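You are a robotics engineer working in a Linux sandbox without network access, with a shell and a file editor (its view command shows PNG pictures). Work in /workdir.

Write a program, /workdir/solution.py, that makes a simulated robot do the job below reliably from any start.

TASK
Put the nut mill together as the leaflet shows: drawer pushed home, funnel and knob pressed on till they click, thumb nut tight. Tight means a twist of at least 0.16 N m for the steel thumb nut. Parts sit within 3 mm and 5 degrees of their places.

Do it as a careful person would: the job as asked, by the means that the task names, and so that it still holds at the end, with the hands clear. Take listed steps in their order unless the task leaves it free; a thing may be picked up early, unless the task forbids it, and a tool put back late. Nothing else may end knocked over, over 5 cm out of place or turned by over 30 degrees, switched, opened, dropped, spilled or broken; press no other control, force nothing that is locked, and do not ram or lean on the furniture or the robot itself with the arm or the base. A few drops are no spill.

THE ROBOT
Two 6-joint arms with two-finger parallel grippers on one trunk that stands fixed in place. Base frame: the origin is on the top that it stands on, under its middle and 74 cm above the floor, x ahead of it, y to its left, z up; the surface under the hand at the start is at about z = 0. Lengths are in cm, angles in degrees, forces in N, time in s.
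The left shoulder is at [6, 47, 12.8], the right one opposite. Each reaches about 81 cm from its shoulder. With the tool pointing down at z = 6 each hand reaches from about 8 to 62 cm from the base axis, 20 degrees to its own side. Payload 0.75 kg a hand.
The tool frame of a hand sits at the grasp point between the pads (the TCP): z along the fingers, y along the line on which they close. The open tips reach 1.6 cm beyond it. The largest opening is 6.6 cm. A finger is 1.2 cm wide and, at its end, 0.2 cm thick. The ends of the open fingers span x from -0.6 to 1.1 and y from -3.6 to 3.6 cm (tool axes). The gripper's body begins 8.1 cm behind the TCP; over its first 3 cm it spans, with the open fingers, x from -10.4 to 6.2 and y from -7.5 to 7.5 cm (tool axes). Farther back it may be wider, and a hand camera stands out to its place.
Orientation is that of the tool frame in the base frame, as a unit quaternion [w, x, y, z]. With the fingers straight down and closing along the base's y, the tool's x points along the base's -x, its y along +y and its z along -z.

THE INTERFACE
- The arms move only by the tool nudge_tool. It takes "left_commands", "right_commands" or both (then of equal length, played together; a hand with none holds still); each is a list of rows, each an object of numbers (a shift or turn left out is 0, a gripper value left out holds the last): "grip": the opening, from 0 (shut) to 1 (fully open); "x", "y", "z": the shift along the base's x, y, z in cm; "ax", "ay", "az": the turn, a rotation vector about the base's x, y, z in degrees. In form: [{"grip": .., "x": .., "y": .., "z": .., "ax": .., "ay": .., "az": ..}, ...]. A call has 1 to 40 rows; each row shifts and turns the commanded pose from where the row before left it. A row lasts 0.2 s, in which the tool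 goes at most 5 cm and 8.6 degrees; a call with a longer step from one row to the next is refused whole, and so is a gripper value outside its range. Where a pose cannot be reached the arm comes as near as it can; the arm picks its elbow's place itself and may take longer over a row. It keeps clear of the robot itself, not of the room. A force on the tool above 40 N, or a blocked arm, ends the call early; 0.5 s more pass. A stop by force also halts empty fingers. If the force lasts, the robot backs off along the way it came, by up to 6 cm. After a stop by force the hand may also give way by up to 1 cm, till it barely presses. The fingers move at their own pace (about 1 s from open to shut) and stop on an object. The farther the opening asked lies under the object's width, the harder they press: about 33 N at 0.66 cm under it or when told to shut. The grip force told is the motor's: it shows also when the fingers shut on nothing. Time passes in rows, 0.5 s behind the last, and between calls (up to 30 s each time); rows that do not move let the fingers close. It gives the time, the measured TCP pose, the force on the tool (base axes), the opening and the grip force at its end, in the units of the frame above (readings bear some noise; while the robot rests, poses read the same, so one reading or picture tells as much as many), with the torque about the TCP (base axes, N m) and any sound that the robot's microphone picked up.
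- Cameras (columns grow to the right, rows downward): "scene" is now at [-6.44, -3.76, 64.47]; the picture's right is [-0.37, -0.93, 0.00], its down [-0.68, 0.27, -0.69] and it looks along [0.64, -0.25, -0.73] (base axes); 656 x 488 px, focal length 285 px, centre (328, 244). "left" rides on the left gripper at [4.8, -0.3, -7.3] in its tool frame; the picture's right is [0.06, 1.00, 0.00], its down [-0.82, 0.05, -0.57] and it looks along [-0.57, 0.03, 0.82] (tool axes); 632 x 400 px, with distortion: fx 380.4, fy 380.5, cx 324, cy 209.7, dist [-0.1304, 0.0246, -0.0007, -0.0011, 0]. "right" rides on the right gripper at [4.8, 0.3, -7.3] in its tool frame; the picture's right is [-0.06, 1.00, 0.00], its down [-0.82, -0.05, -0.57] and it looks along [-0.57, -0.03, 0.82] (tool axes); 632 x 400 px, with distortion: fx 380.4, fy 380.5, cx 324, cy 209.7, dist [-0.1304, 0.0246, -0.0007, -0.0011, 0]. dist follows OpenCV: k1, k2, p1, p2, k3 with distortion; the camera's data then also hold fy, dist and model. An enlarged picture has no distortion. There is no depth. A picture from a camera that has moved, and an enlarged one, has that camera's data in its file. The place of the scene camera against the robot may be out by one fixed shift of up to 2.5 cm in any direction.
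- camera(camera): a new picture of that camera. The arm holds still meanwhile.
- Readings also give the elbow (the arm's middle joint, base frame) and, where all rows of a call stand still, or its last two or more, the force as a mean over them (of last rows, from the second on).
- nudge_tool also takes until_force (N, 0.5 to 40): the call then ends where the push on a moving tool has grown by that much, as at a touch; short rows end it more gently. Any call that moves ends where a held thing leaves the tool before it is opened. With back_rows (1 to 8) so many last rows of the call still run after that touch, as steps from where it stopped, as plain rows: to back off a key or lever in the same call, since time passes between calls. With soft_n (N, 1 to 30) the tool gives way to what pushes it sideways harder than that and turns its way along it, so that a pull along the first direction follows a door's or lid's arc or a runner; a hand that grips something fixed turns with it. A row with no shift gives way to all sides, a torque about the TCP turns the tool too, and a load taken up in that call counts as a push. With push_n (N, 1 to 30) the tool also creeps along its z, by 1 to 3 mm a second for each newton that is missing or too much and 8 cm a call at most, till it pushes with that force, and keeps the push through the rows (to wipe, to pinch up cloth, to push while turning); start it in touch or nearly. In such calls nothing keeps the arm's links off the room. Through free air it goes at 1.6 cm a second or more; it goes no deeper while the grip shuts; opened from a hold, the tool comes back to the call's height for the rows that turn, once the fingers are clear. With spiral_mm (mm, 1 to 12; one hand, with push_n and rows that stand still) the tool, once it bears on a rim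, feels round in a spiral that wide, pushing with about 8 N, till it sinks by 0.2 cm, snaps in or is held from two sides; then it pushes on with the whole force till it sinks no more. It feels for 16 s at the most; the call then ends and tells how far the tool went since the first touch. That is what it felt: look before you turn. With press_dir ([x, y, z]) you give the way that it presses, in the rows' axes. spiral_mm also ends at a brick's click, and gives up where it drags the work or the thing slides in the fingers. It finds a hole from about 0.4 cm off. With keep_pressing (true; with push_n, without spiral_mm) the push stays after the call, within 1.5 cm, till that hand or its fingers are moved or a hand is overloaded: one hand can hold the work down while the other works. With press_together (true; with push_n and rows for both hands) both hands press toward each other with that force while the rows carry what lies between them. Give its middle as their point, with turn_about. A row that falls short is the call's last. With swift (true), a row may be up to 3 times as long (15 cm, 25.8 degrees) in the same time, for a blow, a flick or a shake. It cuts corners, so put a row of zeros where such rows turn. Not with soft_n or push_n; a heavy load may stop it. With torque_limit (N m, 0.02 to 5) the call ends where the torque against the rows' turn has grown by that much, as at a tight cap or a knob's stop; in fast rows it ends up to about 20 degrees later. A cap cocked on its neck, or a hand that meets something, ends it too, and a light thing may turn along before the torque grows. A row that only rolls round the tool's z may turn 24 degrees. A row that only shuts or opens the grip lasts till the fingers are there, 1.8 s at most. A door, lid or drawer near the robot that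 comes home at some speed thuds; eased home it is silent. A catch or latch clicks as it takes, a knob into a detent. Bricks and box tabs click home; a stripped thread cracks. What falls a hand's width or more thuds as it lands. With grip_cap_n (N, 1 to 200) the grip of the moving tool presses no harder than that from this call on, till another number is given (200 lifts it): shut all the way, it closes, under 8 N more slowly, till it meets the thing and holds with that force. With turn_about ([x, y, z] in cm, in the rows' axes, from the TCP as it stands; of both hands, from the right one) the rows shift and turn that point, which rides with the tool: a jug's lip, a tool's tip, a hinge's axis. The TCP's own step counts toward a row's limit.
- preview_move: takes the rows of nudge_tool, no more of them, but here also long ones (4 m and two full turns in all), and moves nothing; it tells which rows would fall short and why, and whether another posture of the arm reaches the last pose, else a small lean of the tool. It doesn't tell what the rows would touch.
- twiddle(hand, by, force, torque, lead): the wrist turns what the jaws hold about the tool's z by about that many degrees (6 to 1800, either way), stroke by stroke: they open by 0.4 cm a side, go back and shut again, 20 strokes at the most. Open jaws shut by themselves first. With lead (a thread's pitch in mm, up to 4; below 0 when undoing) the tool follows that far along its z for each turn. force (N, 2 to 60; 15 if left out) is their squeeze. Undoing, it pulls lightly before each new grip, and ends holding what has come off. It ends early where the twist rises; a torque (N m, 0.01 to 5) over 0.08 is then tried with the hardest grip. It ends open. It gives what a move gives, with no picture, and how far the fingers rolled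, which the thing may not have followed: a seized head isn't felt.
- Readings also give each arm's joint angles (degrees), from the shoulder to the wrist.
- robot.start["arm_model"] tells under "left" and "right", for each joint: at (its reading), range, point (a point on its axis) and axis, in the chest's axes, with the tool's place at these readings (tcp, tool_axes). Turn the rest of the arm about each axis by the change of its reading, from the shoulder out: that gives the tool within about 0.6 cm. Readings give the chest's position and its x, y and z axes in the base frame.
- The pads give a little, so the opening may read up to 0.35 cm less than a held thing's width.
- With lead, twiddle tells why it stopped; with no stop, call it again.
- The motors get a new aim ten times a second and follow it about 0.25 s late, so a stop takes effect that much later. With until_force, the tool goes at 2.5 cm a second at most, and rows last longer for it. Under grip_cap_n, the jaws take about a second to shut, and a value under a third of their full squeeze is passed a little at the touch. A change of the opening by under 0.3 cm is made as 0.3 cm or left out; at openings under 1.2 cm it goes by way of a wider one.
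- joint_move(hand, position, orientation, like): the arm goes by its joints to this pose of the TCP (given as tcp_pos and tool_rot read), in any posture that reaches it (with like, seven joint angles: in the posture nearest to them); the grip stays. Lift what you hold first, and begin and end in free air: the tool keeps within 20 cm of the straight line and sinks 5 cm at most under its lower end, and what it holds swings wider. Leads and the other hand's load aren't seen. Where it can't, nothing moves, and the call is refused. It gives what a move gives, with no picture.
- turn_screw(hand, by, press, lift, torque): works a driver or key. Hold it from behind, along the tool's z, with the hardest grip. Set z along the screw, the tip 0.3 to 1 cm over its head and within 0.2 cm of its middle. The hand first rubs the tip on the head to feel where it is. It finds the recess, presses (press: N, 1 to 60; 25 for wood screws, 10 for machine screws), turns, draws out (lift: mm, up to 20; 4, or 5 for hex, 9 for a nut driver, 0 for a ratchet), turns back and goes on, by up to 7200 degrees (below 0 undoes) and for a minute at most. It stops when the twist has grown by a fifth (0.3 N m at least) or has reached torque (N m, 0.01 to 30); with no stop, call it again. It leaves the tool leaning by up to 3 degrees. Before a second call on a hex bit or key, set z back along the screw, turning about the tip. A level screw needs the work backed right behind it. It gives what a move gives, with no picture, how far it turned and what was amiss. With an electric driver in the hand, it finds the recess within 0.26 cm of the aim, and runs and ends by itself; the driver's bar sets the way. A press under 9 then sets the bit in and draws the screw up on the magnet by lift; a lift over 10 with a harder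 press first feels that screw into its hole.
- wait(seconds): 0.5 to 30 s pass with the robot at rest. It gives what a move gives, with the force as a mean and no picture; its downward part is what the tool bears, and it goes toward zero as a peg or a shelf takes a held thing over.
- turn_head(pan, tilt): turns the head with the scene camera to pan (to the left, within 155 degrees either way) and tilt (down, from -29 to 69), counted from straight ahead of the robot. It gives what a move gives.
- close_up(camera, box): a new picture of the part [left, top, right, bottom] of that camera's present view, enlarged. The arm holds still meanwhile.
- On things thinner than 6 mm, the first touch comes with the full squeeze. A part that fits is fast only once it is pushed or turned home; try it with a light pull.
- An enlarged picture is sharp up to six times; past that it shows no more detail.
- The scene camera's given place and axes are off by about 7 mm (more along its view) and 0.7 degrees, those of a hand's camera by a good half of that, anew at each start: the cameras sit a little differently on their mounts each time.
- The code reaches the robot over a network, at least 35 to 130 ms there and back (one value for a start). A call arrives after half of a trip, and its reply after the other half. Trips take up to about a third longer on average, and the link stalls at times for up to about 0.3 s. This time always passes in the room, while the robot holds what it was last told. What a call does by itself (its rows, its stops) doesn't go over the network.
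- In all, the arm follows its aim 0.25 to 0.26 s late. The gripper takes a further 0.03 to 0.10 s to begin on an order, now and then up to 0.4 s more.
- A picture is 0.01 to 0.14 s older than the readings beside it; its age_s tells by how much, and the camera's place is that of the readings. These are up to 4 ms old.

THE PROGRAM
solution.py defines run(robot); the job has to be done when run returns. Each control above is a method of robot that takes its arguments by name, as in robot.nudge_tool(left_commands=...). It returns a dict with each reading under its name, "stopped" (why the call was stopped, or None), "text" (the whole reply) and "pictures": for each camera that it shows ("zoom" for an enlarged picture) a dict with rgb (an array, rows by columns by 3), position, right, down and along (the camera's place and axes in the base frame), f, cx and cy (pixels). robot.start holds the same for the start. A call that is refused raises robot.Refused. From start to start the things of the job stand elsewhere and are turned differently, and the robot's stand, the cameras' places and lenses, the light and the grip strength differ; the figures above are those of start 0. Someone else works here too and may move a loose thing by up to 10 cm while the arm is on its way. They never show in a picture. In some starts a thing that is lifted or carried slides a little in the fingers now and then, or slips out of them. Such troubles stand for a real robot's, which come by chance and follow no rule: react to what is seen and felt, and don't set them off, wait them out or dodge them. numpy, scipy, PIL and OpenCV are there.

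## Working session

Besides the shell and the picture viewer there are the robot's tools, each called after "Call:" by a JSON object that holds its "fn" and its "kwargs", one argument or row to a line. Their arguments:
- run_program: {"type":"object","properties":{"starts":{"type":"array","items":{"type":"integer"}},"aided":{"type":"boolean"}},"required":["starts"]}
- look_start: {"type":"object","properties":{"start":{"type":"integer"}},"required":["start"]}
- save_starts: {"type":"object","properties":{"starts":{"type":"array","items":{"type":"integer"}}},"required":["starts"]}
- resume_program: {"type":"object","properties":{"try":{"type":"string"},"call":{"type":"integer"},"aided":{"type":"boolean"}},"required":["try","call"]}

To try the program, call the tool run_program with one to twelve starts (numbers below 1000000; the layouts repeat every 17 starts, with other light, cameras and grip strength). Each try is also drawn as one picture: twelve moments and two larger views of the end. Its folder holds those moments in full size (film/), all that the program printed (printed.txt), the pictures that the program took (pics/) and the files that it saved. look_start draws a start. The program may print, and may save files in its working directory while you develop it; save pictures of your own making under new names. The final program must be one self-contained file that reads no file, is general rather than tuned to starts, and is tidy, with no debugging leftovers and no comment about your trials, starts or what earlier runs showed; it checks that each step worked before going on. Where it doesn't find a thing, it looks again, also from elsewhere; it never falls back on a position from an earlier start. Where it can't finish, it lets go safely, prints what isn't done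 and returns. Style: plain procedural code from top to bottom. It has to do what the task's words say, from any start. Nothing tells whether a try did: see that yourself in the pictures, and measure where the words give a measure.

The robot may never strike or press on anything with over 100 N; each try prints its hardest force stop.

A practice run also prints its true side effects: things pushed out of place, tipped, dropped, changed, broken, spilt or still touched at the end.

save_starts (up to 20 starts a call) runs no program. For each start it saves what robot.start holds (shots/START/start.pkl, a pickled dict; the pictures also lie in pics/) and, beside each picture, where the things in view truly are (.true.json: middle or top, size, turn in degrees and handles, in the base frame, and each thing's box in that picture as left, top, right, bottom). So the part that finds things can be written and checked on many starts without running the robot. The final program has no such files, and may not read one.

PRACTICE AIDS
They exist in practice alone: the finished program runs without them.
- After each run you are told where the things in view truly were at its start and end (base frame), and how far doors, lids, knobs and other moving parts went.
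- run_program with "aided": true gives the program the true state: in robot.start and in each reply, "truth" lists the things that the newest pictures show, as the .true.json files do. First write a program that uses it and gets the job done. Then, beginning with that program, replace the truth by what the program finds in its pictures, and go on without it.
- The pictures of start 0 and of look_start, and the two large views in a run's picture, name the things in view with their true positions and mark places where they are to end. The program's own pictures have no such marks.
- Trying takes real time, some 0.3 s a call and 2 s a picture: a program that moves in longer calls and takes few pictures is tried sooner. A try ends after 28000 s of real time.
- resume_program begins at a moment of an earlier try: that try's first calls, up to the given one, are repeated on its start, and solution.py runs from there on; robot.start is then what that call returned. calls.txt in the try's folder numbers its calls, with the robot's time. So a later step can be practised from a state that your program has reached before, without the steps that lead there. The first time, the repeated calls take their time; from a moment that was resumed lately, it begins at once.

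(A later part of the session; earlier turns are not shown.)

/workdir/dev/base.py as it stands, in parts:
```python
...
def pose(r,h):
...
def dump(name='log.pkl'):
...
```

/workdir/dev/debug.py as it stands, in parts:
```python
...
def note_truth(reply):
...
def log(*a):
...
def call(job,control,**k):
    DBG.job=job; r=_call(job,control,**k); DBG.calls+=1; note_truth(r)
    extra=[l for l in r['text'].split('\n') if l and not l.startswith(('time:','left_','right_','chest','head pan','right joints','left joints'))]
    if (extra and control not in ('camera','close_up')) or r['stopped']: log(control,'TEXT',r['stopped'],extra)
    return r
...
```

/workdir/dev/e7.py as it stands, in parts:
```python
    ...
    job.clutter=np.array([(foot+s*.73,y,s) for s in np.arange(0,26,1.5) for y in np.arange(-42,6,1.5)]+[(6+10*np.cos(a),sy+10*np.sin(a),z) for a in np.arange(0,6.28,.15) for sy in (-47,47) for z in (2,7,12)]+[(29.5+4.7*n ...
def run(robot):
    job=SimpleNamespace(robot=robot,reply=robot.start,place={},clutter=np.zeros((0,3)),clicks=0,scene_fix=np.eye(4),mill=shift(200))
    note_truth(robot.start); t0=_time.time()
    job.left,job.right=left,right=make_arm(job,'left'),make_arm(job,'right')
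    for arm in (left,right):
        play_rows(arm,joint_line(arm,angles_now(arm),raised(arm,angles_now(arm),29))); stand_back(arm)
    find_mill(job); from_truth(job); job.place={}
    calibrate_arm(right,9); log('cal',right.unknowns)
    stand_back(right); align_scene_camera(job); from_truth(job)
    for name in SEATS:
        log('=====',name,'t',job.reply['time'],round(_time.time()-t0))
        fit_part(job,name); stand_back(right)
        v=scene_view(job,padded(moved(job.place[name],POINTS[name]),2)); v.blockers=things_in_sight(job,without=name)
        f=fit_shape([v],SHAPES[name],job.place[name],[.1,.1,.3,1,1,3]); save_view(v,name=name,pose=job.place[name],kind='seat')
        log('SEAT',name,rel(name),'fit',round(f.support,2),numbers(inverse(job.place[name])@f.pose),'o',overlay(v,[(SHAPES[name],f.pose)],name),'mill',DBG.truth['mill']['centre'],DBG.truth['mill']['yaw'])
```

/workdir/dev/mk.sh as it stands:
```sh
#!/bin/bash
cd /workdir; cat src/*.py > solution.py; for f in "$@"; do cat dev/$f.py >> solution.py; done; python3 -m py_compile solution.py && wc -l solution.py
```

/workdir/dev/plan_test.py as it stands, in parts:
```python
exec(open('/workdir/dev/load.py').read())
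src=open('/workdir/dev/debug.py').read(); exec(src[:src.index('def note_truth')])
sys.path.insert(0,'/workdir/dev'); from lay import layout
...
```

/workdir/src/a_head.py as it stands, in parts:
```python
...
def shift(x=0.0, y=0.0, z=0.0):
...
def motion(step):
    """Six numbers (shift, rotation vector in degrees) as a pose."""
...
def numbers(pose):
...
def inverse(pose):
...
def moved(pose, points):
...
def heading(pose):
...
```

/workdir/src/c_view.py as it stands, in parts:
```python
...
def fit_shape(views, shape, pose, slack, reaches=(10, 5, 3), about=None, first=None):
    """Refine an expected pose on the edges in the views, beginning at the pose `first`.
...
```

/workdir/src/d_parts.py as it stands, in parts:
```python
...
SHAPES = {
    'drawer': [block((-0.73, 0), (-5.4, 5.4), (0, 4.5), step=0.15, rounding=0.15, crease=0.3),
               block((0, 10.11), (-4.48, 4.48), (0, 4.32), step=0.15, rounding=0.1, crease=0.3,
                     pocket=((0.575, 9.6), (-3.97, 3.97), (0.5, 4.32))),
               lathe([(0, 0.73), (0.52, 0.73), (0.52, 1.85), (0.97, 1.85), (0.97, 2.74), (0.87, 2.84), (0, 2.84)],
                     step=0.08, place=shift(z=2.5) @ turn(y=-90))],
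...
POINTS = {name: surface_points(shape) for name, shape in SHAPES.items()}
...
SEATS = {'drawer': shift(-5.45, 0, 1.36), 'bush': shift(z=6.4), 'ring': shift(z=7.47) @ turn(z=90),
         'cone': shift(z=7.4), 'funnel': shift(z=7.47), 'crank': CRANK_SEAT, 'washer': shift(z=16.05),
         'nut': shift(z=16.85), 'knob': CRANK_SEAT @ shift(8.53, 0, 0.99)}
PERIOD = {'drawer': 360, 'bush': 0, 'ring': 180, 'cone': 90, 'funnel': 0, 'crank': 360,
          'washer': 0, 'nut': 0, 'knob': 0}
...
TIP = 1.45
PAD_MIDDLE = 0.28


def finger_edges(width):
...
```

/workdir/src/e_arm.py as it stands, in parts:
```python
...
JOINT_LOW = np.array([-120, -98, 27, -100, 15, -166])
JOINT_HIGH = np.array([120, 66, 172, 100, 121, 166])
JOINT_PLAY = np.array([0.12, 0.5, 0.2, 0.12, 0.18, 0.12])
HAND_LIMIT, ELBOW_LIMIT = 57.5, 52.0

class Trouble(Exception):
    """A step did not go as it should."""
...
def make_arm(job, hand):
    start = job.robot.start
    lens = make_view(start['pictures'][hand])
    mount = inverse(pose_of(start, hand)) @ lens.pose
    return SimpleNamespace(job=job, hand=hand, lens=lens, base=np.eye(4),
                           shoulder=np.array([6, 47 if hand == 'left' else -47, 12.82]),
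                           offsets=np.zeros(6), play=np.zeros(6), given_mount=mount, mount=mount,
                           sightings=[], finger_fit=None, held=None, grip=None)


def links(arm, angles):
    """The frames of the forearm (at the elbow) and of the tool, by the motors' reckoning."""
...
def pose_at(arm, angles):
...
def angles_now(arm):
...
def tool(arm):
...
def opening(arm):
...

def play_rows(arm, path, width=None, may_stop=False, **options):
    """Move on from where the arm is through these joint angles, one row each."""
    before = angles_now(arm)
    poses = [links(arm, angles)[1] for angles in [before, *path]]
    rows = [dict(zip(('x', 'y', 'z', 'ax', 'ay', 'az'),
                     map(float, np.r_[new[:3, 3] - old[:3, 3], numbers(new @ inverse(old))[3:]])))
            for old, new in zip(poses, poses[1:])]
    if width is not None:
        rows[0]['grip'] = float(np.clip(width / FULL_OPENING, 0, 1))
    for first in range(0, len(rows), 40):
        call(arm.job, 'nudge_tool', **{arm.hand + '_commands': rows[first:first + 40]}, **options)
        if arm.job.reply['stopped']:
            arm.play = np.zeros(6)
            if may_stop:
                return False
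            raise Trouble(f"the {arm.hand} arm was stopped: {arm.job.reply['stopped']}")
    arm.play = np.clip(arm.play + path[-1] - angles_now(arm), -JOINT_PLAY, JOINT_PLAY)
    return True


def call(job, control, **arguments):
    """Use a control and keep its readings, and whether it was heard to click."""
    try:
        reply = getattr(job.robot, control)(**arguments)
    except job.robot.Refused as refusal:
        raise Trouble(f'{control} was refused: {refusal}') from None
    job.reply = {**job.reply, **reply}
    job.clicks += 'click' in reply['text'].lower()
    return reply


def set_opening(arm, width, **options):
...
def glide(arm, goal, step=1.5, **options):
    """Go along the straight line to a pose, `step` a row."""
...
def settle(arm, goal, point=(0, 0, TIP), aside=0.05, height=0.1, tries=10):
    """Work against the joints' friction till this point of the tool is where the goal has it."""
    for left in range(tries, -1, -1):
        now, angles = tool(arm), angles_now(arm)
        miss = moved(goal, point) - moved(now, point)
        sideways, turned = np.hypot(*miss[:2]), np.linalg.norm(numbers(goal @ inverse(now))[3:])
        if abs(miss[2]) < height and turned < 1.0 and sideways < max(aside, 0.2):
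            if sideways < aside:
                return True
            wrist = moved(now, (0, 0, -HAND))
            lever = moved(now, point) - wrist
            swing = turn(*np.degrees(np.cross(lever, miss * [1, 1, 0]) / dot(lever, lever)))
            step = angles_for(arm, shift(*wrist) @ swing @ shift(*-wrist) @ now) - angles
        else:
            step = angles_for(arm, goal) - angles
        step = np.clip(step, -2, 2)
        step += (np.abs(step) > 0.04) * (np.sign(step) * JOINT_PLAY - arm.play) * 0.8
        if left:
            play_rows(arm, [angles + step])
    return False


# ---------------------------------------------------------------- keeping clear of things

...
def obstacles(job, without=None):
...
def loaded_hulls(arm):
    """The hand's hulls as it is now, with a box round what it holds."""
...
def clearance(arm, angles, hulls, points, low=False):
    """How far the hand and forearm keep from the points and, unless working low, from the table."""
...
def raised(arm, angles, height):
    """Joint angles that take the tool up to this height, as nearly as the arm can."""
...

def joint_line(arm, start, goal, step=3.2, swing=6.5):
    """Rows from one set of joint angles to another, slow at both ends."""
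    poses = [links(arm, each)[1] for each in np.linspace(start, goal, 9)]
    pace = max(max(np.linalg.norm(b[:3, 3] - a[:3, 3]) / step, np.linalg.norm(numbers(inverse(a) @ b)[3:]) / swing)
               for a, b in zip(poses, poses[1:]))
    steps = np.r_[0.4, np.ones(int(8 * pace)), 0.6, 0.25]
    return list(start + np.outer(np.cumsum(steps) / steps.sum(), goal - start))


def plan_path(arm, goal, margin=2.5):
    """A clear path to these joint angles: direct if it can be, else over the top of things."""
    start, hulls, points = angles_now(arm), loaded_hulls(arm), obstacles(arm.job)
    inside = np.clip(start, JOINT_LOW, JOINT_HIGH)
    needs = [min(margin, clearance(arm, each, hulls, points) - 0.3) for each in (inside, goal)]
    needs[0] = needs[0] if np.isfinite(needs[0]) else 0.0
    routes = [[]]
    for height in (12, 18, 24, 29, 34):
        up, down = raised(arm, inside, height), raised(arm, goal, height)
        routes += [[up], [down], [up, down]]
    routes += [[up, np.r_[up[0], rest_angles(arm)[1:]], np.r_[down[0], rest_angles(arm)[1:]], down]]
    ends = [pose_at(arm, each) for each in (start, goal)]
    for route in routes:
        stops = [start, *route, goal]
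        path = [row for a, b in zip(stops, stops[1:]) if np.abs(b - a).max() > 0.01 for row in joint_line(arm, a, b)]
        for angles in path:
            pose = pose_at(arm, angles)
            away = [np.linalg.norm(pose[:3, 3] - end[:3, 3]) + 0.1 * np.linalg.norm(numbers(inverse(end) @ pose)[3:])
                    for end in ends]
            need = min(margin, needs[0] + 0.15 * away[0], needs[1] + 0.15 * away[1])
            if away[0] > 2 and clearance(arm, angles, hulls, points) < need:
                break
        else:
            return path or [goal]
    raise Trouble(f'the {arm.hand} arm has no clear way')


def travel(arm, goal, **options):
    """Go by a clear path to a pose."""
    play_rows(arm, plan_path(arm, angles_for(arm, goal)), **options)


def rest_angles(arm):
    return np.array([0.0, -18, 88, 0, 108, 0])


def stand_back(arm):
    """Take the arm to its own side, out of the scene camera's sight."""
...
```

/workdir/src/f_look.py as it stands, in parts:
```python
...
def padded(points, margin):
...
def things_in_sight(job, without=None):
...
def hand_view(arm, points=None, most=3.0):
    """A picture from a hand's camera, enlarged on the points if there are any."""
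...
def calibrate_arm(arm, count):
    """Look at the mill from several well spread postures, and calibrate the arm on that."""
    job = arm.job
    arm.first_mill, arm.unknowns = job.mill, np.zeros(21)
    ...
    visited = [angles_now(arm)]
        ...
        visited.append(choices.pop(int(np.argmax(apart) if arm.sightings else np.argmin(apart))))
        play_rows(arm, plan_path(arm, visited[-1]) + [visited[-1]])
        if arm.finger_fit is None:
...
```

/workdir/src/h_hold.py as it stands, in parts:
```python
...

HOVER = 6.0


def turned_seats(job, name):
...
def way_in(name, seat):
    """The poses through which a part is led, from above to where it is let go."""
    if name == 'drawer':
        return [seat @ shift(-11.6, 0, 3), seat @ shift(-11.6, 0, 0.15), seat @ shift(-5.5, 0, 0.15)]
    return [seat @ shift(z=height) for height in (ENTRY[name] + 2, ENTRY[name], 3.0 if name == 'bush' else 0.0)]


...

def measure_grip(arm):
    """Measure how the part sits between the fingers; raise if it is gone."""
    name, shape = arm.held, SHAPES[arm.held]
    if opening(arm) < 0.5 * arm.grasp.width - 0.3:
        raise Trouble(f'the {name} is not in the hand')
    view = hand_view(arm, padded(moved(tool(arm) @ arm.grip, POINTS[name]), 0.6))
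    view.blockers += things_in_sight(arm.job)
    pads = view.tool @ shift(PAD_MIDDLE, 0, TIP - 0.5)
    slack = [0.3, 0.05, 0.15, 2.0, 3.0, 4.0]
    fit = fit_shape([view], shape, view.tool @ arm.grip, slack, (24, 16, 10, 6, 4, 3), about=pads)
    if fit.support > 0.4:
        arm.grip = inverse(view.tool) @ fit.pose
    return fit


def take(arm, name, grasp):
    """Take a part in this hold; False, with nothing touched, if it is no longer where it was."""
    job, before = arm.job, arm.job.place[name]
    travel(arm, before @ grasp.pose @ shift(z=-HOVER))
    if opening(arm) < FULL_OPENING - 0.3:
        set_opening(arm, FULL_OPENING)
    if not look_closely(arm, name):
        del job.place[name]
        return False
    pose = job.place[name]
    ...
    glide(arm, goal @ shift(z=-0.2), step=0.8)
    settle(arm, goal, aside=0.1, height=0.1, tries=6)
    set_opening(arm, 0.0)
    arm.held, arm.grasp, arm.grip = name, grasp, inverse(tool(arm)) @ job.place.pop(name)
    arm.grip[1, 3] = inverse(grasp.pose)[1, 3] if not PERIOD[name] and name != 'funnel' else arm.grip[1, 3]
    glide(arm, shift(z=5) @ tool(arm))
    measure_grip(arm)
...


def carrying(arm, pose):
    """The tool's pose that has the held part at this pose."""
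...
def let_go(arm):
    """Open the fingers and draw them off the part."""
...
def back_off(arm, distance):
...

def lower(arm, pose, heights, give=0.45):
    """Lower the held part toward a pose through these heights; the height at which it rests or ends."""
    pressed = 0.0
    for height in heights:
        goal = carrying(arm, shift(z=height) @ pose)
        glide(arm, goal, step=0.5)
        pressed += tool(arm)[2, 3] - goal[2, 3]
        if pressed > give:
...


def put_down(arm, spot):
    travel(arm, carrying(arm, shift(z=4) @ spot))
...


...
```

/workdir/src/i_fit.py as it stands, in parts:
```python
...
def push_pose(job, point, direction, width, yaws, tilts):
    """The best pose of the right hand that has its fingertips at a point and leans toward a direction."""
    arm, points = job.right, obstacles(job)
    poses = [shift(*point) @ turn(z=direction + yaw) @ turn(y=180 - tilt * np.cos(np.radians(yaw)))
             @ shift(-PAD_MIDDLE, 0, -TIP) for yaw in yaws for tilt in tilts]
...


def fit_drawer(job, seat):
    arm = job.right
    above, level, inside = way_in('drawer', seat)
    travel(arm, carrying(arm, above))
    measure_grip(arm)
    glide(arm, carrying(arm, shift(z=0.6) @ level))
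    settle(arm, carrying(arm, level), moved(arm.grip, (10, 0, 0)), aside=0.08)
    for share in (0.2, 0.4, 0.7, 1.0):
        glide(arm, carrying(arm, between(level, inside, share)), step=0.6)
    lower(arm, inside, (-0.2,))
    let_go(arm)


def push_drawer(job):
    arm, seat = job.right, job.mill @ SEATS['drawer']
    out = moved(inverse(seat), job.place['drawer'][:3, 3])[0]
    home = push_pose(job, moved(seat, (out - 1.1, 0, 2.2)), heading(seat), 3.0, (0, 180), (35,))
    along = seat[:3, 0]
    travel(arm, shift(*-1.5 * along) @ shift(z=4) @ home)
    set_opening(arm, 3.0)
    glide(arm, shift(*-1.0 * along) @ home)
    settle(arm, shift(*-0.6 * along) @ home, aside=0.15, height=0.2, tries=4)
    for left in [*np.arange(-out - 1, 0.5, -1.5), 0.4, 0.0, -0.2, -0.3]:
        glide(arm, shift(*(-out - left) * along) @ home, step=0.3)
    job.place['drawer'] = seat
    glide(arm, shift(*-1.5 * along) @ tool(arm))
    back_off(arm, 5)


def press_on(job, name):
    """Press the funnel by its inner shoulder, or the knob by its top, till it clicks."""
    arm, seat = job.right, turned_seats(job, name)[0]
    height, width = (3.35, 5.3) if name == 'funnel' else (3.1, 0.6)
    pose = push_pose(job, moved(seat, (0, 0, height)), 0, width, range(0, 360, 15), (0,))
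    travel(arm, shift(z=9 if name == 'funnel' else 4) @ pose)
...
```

View /workdir/pics/a.png

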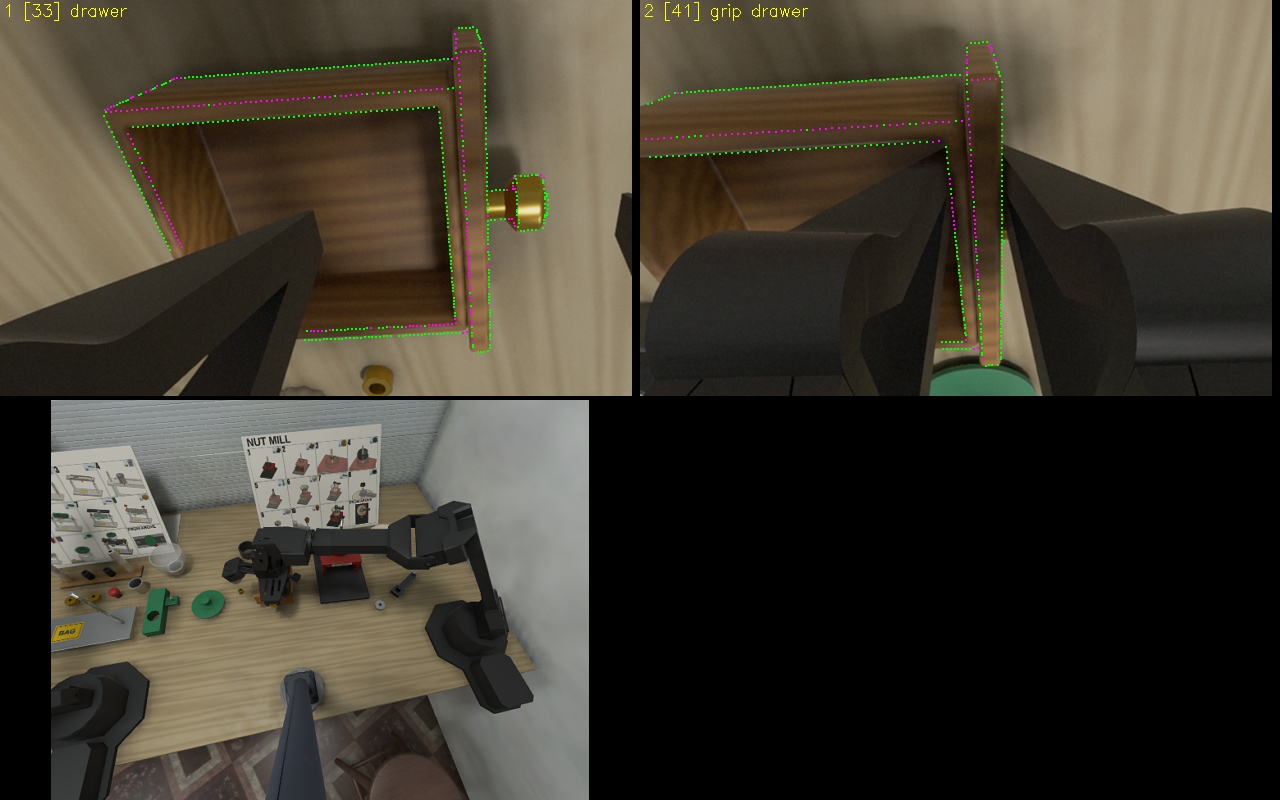

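```bash
cd /workdir && python3 - <<'E'
p='/workdir/src/e_arm.py'; s=open(p).read()
a=s.index('def plan_path'); b=s.index('def travel')
s=s[:a]+'''def path_is_clear(arm, path, hulls, points, margin):
    """Whether the rows keep a margin from things, or near their ends as much as those do."""
    ends = [angles_now(arm), path[-1]]
    rooms = [max(clearance(arm, np.clip(end, JOINT_LOW, JOINT_HIGH), hulls, points), -1.0) - 0.3 for end in ends]
    for angles in path:
        away = [np.linalg.norm(numbers(inverse(pose_at(arm, end)) @ pose_at(arm, angles)) * [1, 1, 1, 0.1, 0.1, 0.1])
                for end in ends]
        need = min(margin, *(room + 0.2 * max(0.0, gone - 4) for room, gone in zip(rooms, away)))
        if away[0] > 2 and clearance(arm, angles, hulls, points) < need:
            return False
    return True


def plan_path(arm, goal):
    """A clear path to these joint angles: direct if it can be, else over the top of things."""
    start, hulls, points = angles_now(arm), loaded_hulls(arm), obstacles(arm.job)
    routes = [[]]
    for height in (12, 18, 24, 29, 34):
        up, down = raised(arm, start, height), raised(arm, goal, height)
        routes += [[up], [down], [up, down]]
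    routes += [[up, np.r_[up[0], REST[1:]], np.r_[down[0], REST[1:]], down]]
    for margin, step in ((3.0, 3.2), (1.2, 1.5)):
        for route in routes:
            stops = [start, *route, goal]
            path = [row for a, b in zip(stops, stops[1:]) if np.abs(b - a).max() > 0.01
                    for row in joint_line(arm, a, b, step)] + [goal]
            if path_is_clear(arm, path, hulls, points, margin):
                return path
    raise Trouble(f'the {arm.hand} arm has no clear way')


'''+s[b:]
s=s.replace('''def rest_angles(arm):
    return np.array([0.0, -18, 88, 0, 108, 0])


''','').replace('rest_angles(arm)','REST').replace("HAND_LIMIT, ELBOW_LIMIT =","REST = np.array([0.0, -18, 88, 0, 108, 0])\nHAND_LIMIT, ELBOW_LIMIT =")
open(p,'w').write(s)
p='/workdir/src/f_look.py'; s=open(p).read()
s=s.replace("plan_path(arm, visited[-1]) + [visited[-1]])","plan_path(arm, visited[-1]))")
open(p,'w').write(s)
p='/workdir/src/h_hold.py'; s=open(p).read()
s=s.replace("seat @ shift(-11.6, 0, 3), seat","seat @ shift(-13, 0, 3), seat").replace("glide(arm, shift(z=5) @ tool(arm))","glide(arm, shift(z=7) @ tool(arm))")
open(p,'w').write(s)
p='/workdir/dev/e7.py'; s=open(p).read()
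s=s.replace("def run(robot):","def run(robot):\n    try: run2(robot)\n    except Exception:\n        import traceback; t=traceback.format_exc(); log(t); print(t[-300:])\ndef run2(robot):")
open(p,'w').write(s)
E
dev/mk.sh debug hooks e7
```

```text
1381 solution.py
```

Call:
{"fn": "run_program", "kwargs": {
  "starts": [0],
  "aided": true
}}

```text
start 0: the program ran to its end; ended at 124 s after 69 calls; force stops 0; side effects: none; picture: runs/011_start0/film.png
truly, at the start (base frame, cm): red mill body middle [33.6, -17.5, 9.2], turned -94.0 degrees; wooden mill drawer middle [28.9, 3.1, 2.3], turned -100.0 degrees; toothed ring middle [47.5, 10.5, 1.5], turned -2.0 degrees; brass bush middle [32.3, 13.6, 0.5], turned -131.0 degrees; grinding cone middle [37.2, 14.9, 4.3], turned -84.0 degrees; iron crank middle [25.3, -36.6, 1.1], turned -56.0 degrees; black washer middle [43.5, -4.6, 0.4], turned -29.0 degrees; cream feed funnel middle [40.2, -34.2, 3.2], turned 100.0 degrees; wooden crank knob middle [39.2, -48.7, 1.6], turned 163.0 degrees; steel thumb nut middle [19.1, -26.2, 0.8], turned -89.0 degrees; green hopper lid middle [29.5, 23.0, 1.6], turned 90.0 degrees; leaflet middle [61.5, -15.9, 13.3], turned -89.0 degrees; hopper middle [44.5, 33.0, 3.9], turned 90.0 degrees; green portion slide middle [29.5, 35.3, 1.6], turned 0.0 degrees; steel spout middle [38.7, 42.7, 2.0], turned 90.0 degrees; long sleeve middle [46.0, 46.5, 5.6], turned 90.0 degrees
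truly, at the end (base frame, cm): red mill body middle [40.2, -20.1, 9.2], turned -75.0 degrees; wooden mill drawer middle [35.3, -20.0, 3.7], turned -121.0 degrees; toothed ring middle [47.5, 10.5, 1.5], turned -2.0 degrees; brass bush middle [32.3, 13.6, 0.5], turned -131.0 degrees; grinding cone middle [37.2, 14.9, 4.3], turned -84.0 degrees; iron crank middle [25.3, -36.6, 1.1], turned -56.0 degrees; black washer middle [43.5, -4.6, 0.4], turned -29.0 degrees; cream feed funnel middle [40.2, -34.2, 3.2], turned 100.0 degrees; steel thumb nut middle [19.1, -26.2, 0.8], turned -89.0 degrees; long sleeve middle [46.0, 46.5, 5.6], turned 90.0 degrees; leaflet middle [62.1, -15.8, 13.3], turned -88.0 degrees; steel spout middle [38.7, 42.7, 2.0], turned 90.0 degrees; filler base middle [27.5, 55.5, 8.7], turned -90.0 degrees; green portion slide middle [29.5, 35.3, 1.6], turned 0.0 degrees; hopper middle [44.5, 33.0, 3.9], turned 90.0 degrees; long sleeve middle [46.0, 64.5, 5.6], turned 90.0 degrees
ns)
  File "solution.py", line 614, in play_rows
    raise Trouble(f"the {arm.hand} arm was stopped: {arm.job.reply['stopped']}")
<run_path>.Trouble: the right arm was stopped: stopped in row 3 (right hand): the arm was blocked (hand on something outside); the commanded pose is now the measured one
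```

```bash
cd /workdir && cut -c1-230 runs/011_start0/log.txt
```

```text
[28] cal [ 0.009  0.008 -0.433 -0.138 -0.072  0.002 -0.305 -0.073 -0.472 -0.291 -0.131  0.01   0.014  0.018 -0.318 -2.452 -1.504  1.497 -0.876 -0.838 -0.133]
[31] ===== drawer t 66.9 44
[31] take right drawer cost 0.0 [ 67.179  38.671  67.673   2.577  75.361 -13.715]
[33] fit_near drawer 0.83 698 [ 0.017  0.198 -0.104 -0.531] o 1
[36]  settle True 1 [0.005 0.053 0.003]
[43]  settle False 6 [ 0.057  0.032 -0.174]
[46] grip drawer w 1.21 0.53 439 [-0.144 -0.099 -0.016 -2.34  -0.145  0.594] o 2
[48] grip drawer w 1.21 0.72 431 [ 0.142 -0.13  -0.007  1.78  -0.509 -0.93 ] o 3
[49]   glide err [-0.006  0.037 -0.04 ] z 4.49 F [0.6 1.2 2.5] w 1.21
[50]  settle True 1 [ 0.004 -0.036 -0.038]
[51]   glide err [-0.261 -0.237 -0.183] z 3.75 F [-3.  -2.   2.6] w 1.21
[52]   glide err [-0.849  0.072 -0.15 ] z 3.78 F [-10.5  -7.7   2.9] w 1.21
[53]   glide err [-2.353  1.173 -0.167] z 3.77 F [-24.7  -4.3   2.8] w 1.32
[54]   glide err [-0.955  1.011 -0.177] z 3.75 F [-25.8  -0.9  -1.1] w 1.43
[55]   glide err [0.809 0.105 0.026] z 3.76 F [-16.2   9.7   3. ] w 1.34
[56] nudge_tool TEXT None ["right hand out of reach, approached as far as the arm can: row 1 (row 1: the arm can't take that pose from this posture; short by 0.0 cm and 3.0 degrees)"]
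[60]   glide err [-0.042  0.027  0.623] z 4.02 F [0.8 3.  3.5] w 2.97
[63]  settle True 3 [ 0.034 -0.017 -0.095]
[64]   glide err [-0.422  0.049  0.026] z 3.43 F [-2.9 -1.4 -4. ] w 2.95
[65]   glide err [-1.325  1.176  0.334] z 3.73 F [-12.1  -2.7   0.6] w 2.93
[66]   glide err [-1.4    1.534  0.063] z 3.46 F [-19.9   1.2   3.7] w 2.88
[67]   glide err [-0.122  0.64   0.032] z 3.43 F [-19.6   3.4   2. ] w 2.86
[68]   glide err [-0.521  0.693  0.022] z 3.42 F [-25.    4.3   5.8] w 2.88
[69] nudge_tool TEXT stopped in row 3 (right hand): the arm was blocked (hand on something outside); the commanded pose is now the measured one ['stops so far: 1', 'stopped in row 3 (right hand): the arm was blocked (hand on somet
[69] Traceback (most recent call last):
  File "solution.py", line 1364, in run
    try: run2(robot)
         ~~~~^^^^^^^
  File "solution.py", line 1378, in run2
    fit_part(job,name); stand_back(right)
    ~~~~~~~~^^^^^^^^^^
  File "solution.py", line 1272, in fit_part
    push_drawer(job)
    ~~~~~~~~~~~^^^^^
  File "solution.py", line 1326, in g
    r=f(*a,**k)
  File "solution.py", line 1225, in push_drawer
    glide(arm, shift(*(-out - left) * along) @ home, step=0.3)
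    ~~~~~^^^^^^^^^^^^^^^^^^^^^^^^^^^^^^^^^^^^^^^^^^^^^^^^^^^^^
  File "solution.py", line 1326, in g
    r=f(*a,**k)
  File "solution.py", line 647, in glide
    return play_rows(arm, path, **options)
  File "solution.py", line 614, in play_rows
    raise Trouble(f"the {arm.hand} arm was stopped: {arm.job.reply['stopped']}")
<run_path>.Trouble: the right arm was stopped: stopped in row 3 (right hand): the arm was blocked (hand on something outside); the commanded pose is now the measured one
```

```bash
cd /workdir && python3 dev/ov.py 011 2 1 2 3 f8 f9; ls runs/011_start0/film
```

```text
00_0s.png
01_11s.png
02_11s.png
03_25s.png
04_48s.png
05_67s.png
06_67s.png
07_79s.png
08_92s.png
09_108s.png
10_115s.png
11_124s.png
```

View /workdir/pics/a.png

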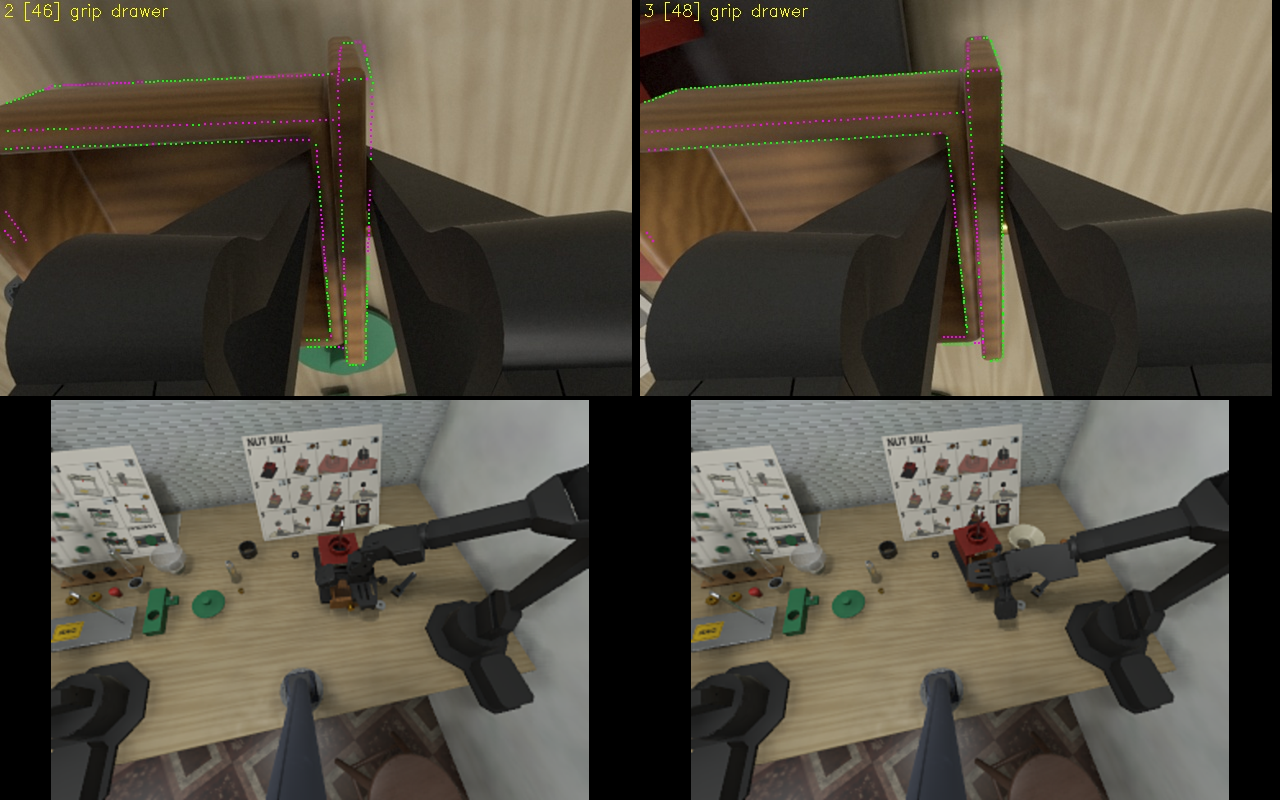

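```bash
cd /workdir && python3 - <<'E'
p='/workdir/src/e_arm.py'; s=open(p).read()
a=s.index('def play_rows'); b=s.index('def call(')
s=s[:a]+'''def play_rows(arm, path, may_stop=False, **options):
    """Move on from where the arm is through these joint angles, one row each.

    A joint only follows once its aim leads it by its play, so the aim jumps where a joint turns round.
    """
    aims, lead, last = [angles_now(arm)], arm.lead, angles_now(arm)
    for angles in path:
        moving = np.abs(angles - last) > 0.04
        lead, last = np.where(moving, np.sign(angles - last) * JOINT_PLAY, lead), np.where(moving, angles, last)
        aims.append(angles + lead - arm.lead)
    poses = [links(arm, angles)[1] for angles in aims]
    rows = [dict(zip(('x', 'y', 'z', 'ax', 'ay', 'az'),
                     map(float, np.r_[new[:3, 3] - old[:3, 3], numbers(new @ inverse(old))[3:]])))
            for old, new in zip(poses, poses[1:])]
    for first in range(0, len(rows), 40):
        call(arm.job, 'nudge_tool', **{arm.hand + '_commands': rows[first:first + 40]}, **options)
        if arm.job.reply['stopped']:
            arm.lead = np.zeros(6)
            if may_stop:
                return False
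            raise Trouble(f"the {arm.hand} arm was stopped: {arm.job.reply['stopped']}")
    arm.lead = np.clip(lead + path[-1] - angles_now(arm), -JOINT_PLAY, JOINT_PLAY)
    return True


'''+s[b:]
s=s.replace("play=np.zeros(6)","lead=np.zeros(6)")
s=s.replace('''        step = np.clip(step, -2, 2)
        step += (np.abs(step) > 0.04) * (np.sign(step) * JOINT_PLAY - arm.play) * 0.8
        if left:
            play_rows(arm, [angles + step])''','''        if left:
            play_rows(arm, [angles + np.clip(step, -2, 2)])''')
s=s.replace("JOINT_PLAY = np.array([0.12, 0.5, 0.2, 0.12, 0.18, 0.12])","JOINT_PLAY = np.array([0.1, 0.45, 0.15, 0.08, 0.12, 0.08])")
s=s.replace("step=3.2, swing=6.5","step=3.0, swing=6.2").replace("(3.0, 3.2), (1.2, 1.5)","(3.0, 3.0), (1.2, 1.5)")
s=s.replace('''# ---------------------------------------------------------------- keeping clear''','''def feel_along(arm, goals, way, give, step=0.4):
    """Go through the poses till the tool has been held back by `give` along its way; True if it never was.

    The joints are soft, so that distance is a measure of the push: some 10 to 20 N a centimetre.
    """
    held_back = 0.0
    for goal in goals:
        glide(arm, goal, step)
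        held_back = max(0.0, held_back + (moved(goal, (0, 0, TIP)) - moved(tool(arm), (0, 0, TIP))) @ way)
        if held_back > give:
            return False
    return True


# ---------------------------------------------------------------- keeping clear''')
open(p,'w').write(s)

p='/workdir/src/h_hold.py'; s=open(p).read()
a=s.index('def measure_grip'); b=s.index('def take(')
s=s[:a]+'''def measure_grip(arm):
    """Measure how the part sits between the fingers; raise if it is gone."""
    name, shape = arm.held, SHAPES[arm.held]
    if opening(arm) < 0.5 * arm.grasp.width - 0.3:
        raise Trouble(f'the {name} is not in the hand')
    view = hand_view(arm, padded(moved(tool(arm) @ arm.grip, POINTS[name]), 0.6))
    view.blockers += things_in_sight(arm.job)
    pads, expected = view.tool @ PADS, view.tool @ arm.grip
    slack = [0.3, 0.04, 0.15, 1.0, 3.0, 4.0 if name in ('ring', 'cone') else 0.5]
    fit = max((fit_shape([view], shape, expected, slack, reaches, about=pads)
               for reaches in ((6, 4, 3), (12, 8, 5, 3), (24, 16, 10, 6, 4, 3))), key=lambda each: each.support)
    if fit.support > 0.4:
        arm.grip = inverse(view.tool) @ fit.pose
    return fit


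def squared_up(grip, grasp, name):
    """A part's pose in the hand once the closing fingers have centred and aligned it."""
    planned = inverse(grasp.pose)
    x, _, z, _, pitch, spin = numbers(inverse(PADS) @ grip @ inverse(planned) @ PADS)
    return PADS @ motion([x, 0, z, 0, pitch, spin * (name in ('ring', 'cone'))]) @ inverse(PADS) @ planned


'''+s[b:]
s=s.replace('''    arm.held, arm.grasp, arm.grip = name, grasp, inverse(tool(arm)) @ job.place.pop(name)
    arm.grip[1, 3] = inverse(grasp.pose)[1, 3] if not PERIOD[name] and name != 'funnel' else arm.grip[1, 3]
''','''    arm.held, arm.grasp, arm.grip = name, grasp, squared_up(inverse(tool(arm)) @ job.place.pop(name), grasp, name)
''').replace("aside=0.1, height=0.1, tries=6","aside=0.1, height=0.13, tries=6")
a=s.index('def lower('); b=s.index('def put_down')
s=s[:a]+'''def lower(arm, pose, heights, give=0.45):
    """Lower the held part toward a pose through these heights; the height at which it rests or ends."""
    feel_along(arm, [carrying(arm, shift(z=height) @ pose) for height in heights], DOWN, give)
    return (tool(arm) @ arm.grip)[2, 3] - pose[2, 3]


'''+s[b:]
s=s.replace("HOVER = 6.0\n","HOVER = 6.0\nDOWN = np.array([0, 0, -1.0])\n")
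open(p,'w').write(s)
p='/workdir/src/d_parts.py'; s=open(p).read()
s=s.replace("PAD_MIDDLE = 0.28\n","PAD_MIDDLE = 0.28\nPADS = shift(PAD_MIDDLE, 0, TIP - 0.5)\n")
open(p,'w').write(s)

p='/workdir/src/i_fit.py'; s=open(p).read()
a=s.index('def fit_drawer'); b=s.index('def press_on')
s=s[:a]+'''def fit_drawer(job, seat):
    arm, way = job.right, seat[:3, 0]
    above, level, inside = way_in('drawer', seat)
    travel(arm, carrying(arm, above))
    measure_grip(arm)
    back_end = moved(arm.grip, (10, 0, 1))
    glide(arm, carrying(arm, level @ shift(-0.6, 0, 0.3)))
    for aside in (0, 0.15, -0.15, 0.3, -0.3):
        glide(arm, carrying(arm, level @ shift(0, aside, 0)), step=0.4)
        settle(arm, carrying(arm, level @ shift(0.9, aside, 0)), back_end, aside=0.06)
        if feel_along(arm, [carrying(arm, level @ shift(ahead, aside, 0)) for ahead in (1.3, 1.7, 2.1, 2.6)], way, 0.5):
            break
    else:
        raise Trouble('the drawer does not go into the mill')
    feel_along(arm, [carrying(arm, inside @ shift(-short)) for short in (2.7, 1.8, 0.9, 0)], way, 0.7)
    let_go(arm)


def push_drawer(job):
    arm, seat = job.right, job.mill @ SEATS['drawer']
    out, way = -moved(inverse(seat), job.place['drawer'][:3, 3])[0], seat[:3, 0]
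    home = push_pose(job, moved(seat, (-1.1, 0, 2.2)), heading(seat), 3.0, (0, 180), (35,))
    poses = [shift(*-short * way) @ home for short in [out + 1.5, out + 0.6, *np.arange(out - 0.4, 0.7, -0.9), 0.4, 0.0, -0.3, -0.3, -0.3]]
    travel(arm, shift(z=4) @ poses[0])
    set_opening(arm, 3.0)
    glide(arm, poses[0])
    settle(arm, poses[1], aside=0.15, height=0.2, tries=4)
    feel_along(arm, poses[2:], way, 0.7, step=0.3)
    job.place['drawer'] = seat
    glide(arm, shift(*-2.5 * way) @ tool(arm))
    back_off(arm, 5)


'''+s[b:]
s=s.replace("    arm, points = job.right, obstacles(job)\n","    arm, points = job.right, obstacles(job, without='drawer')\n")
open(p,'w').write(s)
p='/workdir/dev/debug.py'; s=open(p).read()
s=s.replace("DBG.calls+=1; note_truth(r)\n","DBG.calls+=1; note_truth(r)\n    with open('calls.pkl','ab') as f: pickle.dump((control,k,{a:b for a,b in r.items() if a not in ('pictures','truth')}),f)\n")
open(p,'w').write(s)
E
dev/mk.sh debug hooks e7
```

```text
1406 solution.py
```

Call:
{"fn": "run_program", "kwargs": {
  "starts": [0],
  "aided": true
}}

```text
start 0: the program ran to its end; ended at 103 s after 61 calls; force stops 0; side effects: mill drawer is still touched; picture: runs/012_start0/film.png
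truly, at the start (base frame, cm): red mill body middle [33.6, -17.5, 9.2], turned -94.0 degrees; wooden mill drawer middle [28.9, 3.1, 2.3], turned -100.0 degrees; toothed ring middle [47.5, 10.5, 1.5], turned -2.0 degrees; brass bush middle [32.3, 13.6, 0.5], turned -131.0 degrees; grinding cone middle [37.2, 14.9, 4.3], turned -84.0 degrees; iron crank middle [25.3, -36.6, 1.1], turned -56.0 degrees; black washer middle [43.5, -4.6, 0.4], turned -29.0 degrees; cream feed funnel middle [40.2, -34.2, 3.2], turned 100.0 degrees; wooden crank knob middle [39.2, -48.7, 1.6], turned 163.0 degrees; steel thumb nut middle [19.1, -26.2, 0.8], turned -89.0 degrees; green hopper lid middle [29.5, 23.0, 1.6], turned 90.0 degrees; leaflet middle [61.5, -15.9, 13.3], turned -89.0 degrees; hopper middle [44.5, 33.0, 3.9], turned 90.0 degrees; green portion slide middle [29.5, 35.3, 1.6], turned 0.0 degrees; steel spout middle [38.7, 42.7, 2.0], turned 90.0 degrees; long sleeve middle [46.0, 46.5, 5.6], turned 90.0 degrees
truly, at the end (base frame, cm): red mill body middle [33.6, -17.5, 9.2], turned -94.0 degrees; wooden mill drawer middle [25.2, -17.0, 3.8], turned -94.0 degrees; toothed ring middle [47.5, 10.5, 1.5], turned -2.0 degrees; brass bush middle [32.3, 13.6, 0.5], turned -131.0 degrees; grinding cone middle [37.2, 14.9, 4.3], turned -84.0 degrees; iron crank middle [25.3, -36.6, 1.1], turned -56.0 degrees; black washer middle [43.5, -4.6, 0.4], turned -29.0 degrees; cream feed funnel middle [40.2, -34.2, 3.2], turned 100.0 degrees; steel thumb nut middle [19.1, -26.2, 0.8], turned -89.0 degrees; long sleeve middle [46.0, 46.5, 5.6], turned 90.0 degrees; steel spout middle [38.7, 42.7, 2.0], turned 90.0 degrees; filler base middle [27.5, 55.5, 8.7], turned -90.0 degrees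; green portion slide middle [29.5, 35.3, 1.6], turned 0.0 degrees; hopper middle [44.5, 33.0, 3.9], turned 90.0 degrees; long sleeve middle [46.0, 64.5, 5.6], turned 90.0 degrees; peg board middle [46.0, 55.5, 1.5], turned -90.0 degrees
^^^^^^^^^^^^^^^^^^^^^^^^^^^^^^^^^^^
  File "solution.py", line 683, in feel_along
    glide(arm, goal, step)
    ~~~~~^^^^^^^^^^^^^^^^^
  File "solution.py", line 1352, in g
    if after: after(r,*a,**k)
              ~~~~~^^^^^^^^^^
TypeError: _glide() takes 3 positional arguments but 4 were given
```

```bash
cd /workdir && cut -c1-200 runs/012_start0/log.txt | grep -v '^  *[~^]' | head -150
```

```text
[28] cal [ 0.01   0.008 -0.461 -0.123 -0.098  0.002 -0.298 -0.074 -0.482 -0.277 -0.157  0.014  0.015  0.051 -0.391 -2.424 -1.4    1.456 -0.898 -0.856 -0.129]
[31] ===== drawer t 68.7 38
[31] take right drawer cost 0.0 [ 67.194  38.592  67.799   2.568  75.275 -13.682]
[33] fit_near drawer 0.83 686 [ 0.038  0.2   -0.1   -0.504] o 1
[36]  settle True 1 [-0.034 -0.085 -0.181]
[43]  settle False 6 [0.254 0.198 0.279]
[46] grip drawer w 1.21 0.79 438 [-0.035 -0.137 -0.01  -0.373 -0.118 -0.435] o 2
[48] grip drawer w 1.21 0.77 436 [ 0.012 -0.012  0.007  0.398 -0.001  0.032] o 3
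[49]   glide err [-0.102  0.027  0.007] z 4.49 F [ 0.2 -0.3  2.3] w 1.21
[50]   glide err [-0.244 -0.177 -0.172] z 4.01 F [-4.  -7.4  2.7] w 1.21
[60]  settle True 10 [0.022 0.049 0.059]
[61] Traceback (most recent call last):
  File "solution.py", line 1389, in run
    try: run2(robot)
  File "solution.py", line 1403, in run2
    fit_part(job,name); stand_back(right)
  File "solution.py", line 1295, in fit_part
    fit_drawer(job, seat)
  File "solution.py", line 1351, in g
    r=f(*a,**k)
  File "solution.py", line 1232, in fit_drawer
    if feel_along(arm, [carrying(arm, level @ shift(ahead, aside, 0)) for ahead in (1.3, 1.7, 2.1, 2.6)], way, 0.5):
  File "solution.py", line 683, in feel_along
    glide(arm, goal, step)
  File "solution.py", line 1352, in g
    if after: after(r,*a,**k)
TypeError: _glide() takes 3 positional arguments but 4 were given
```

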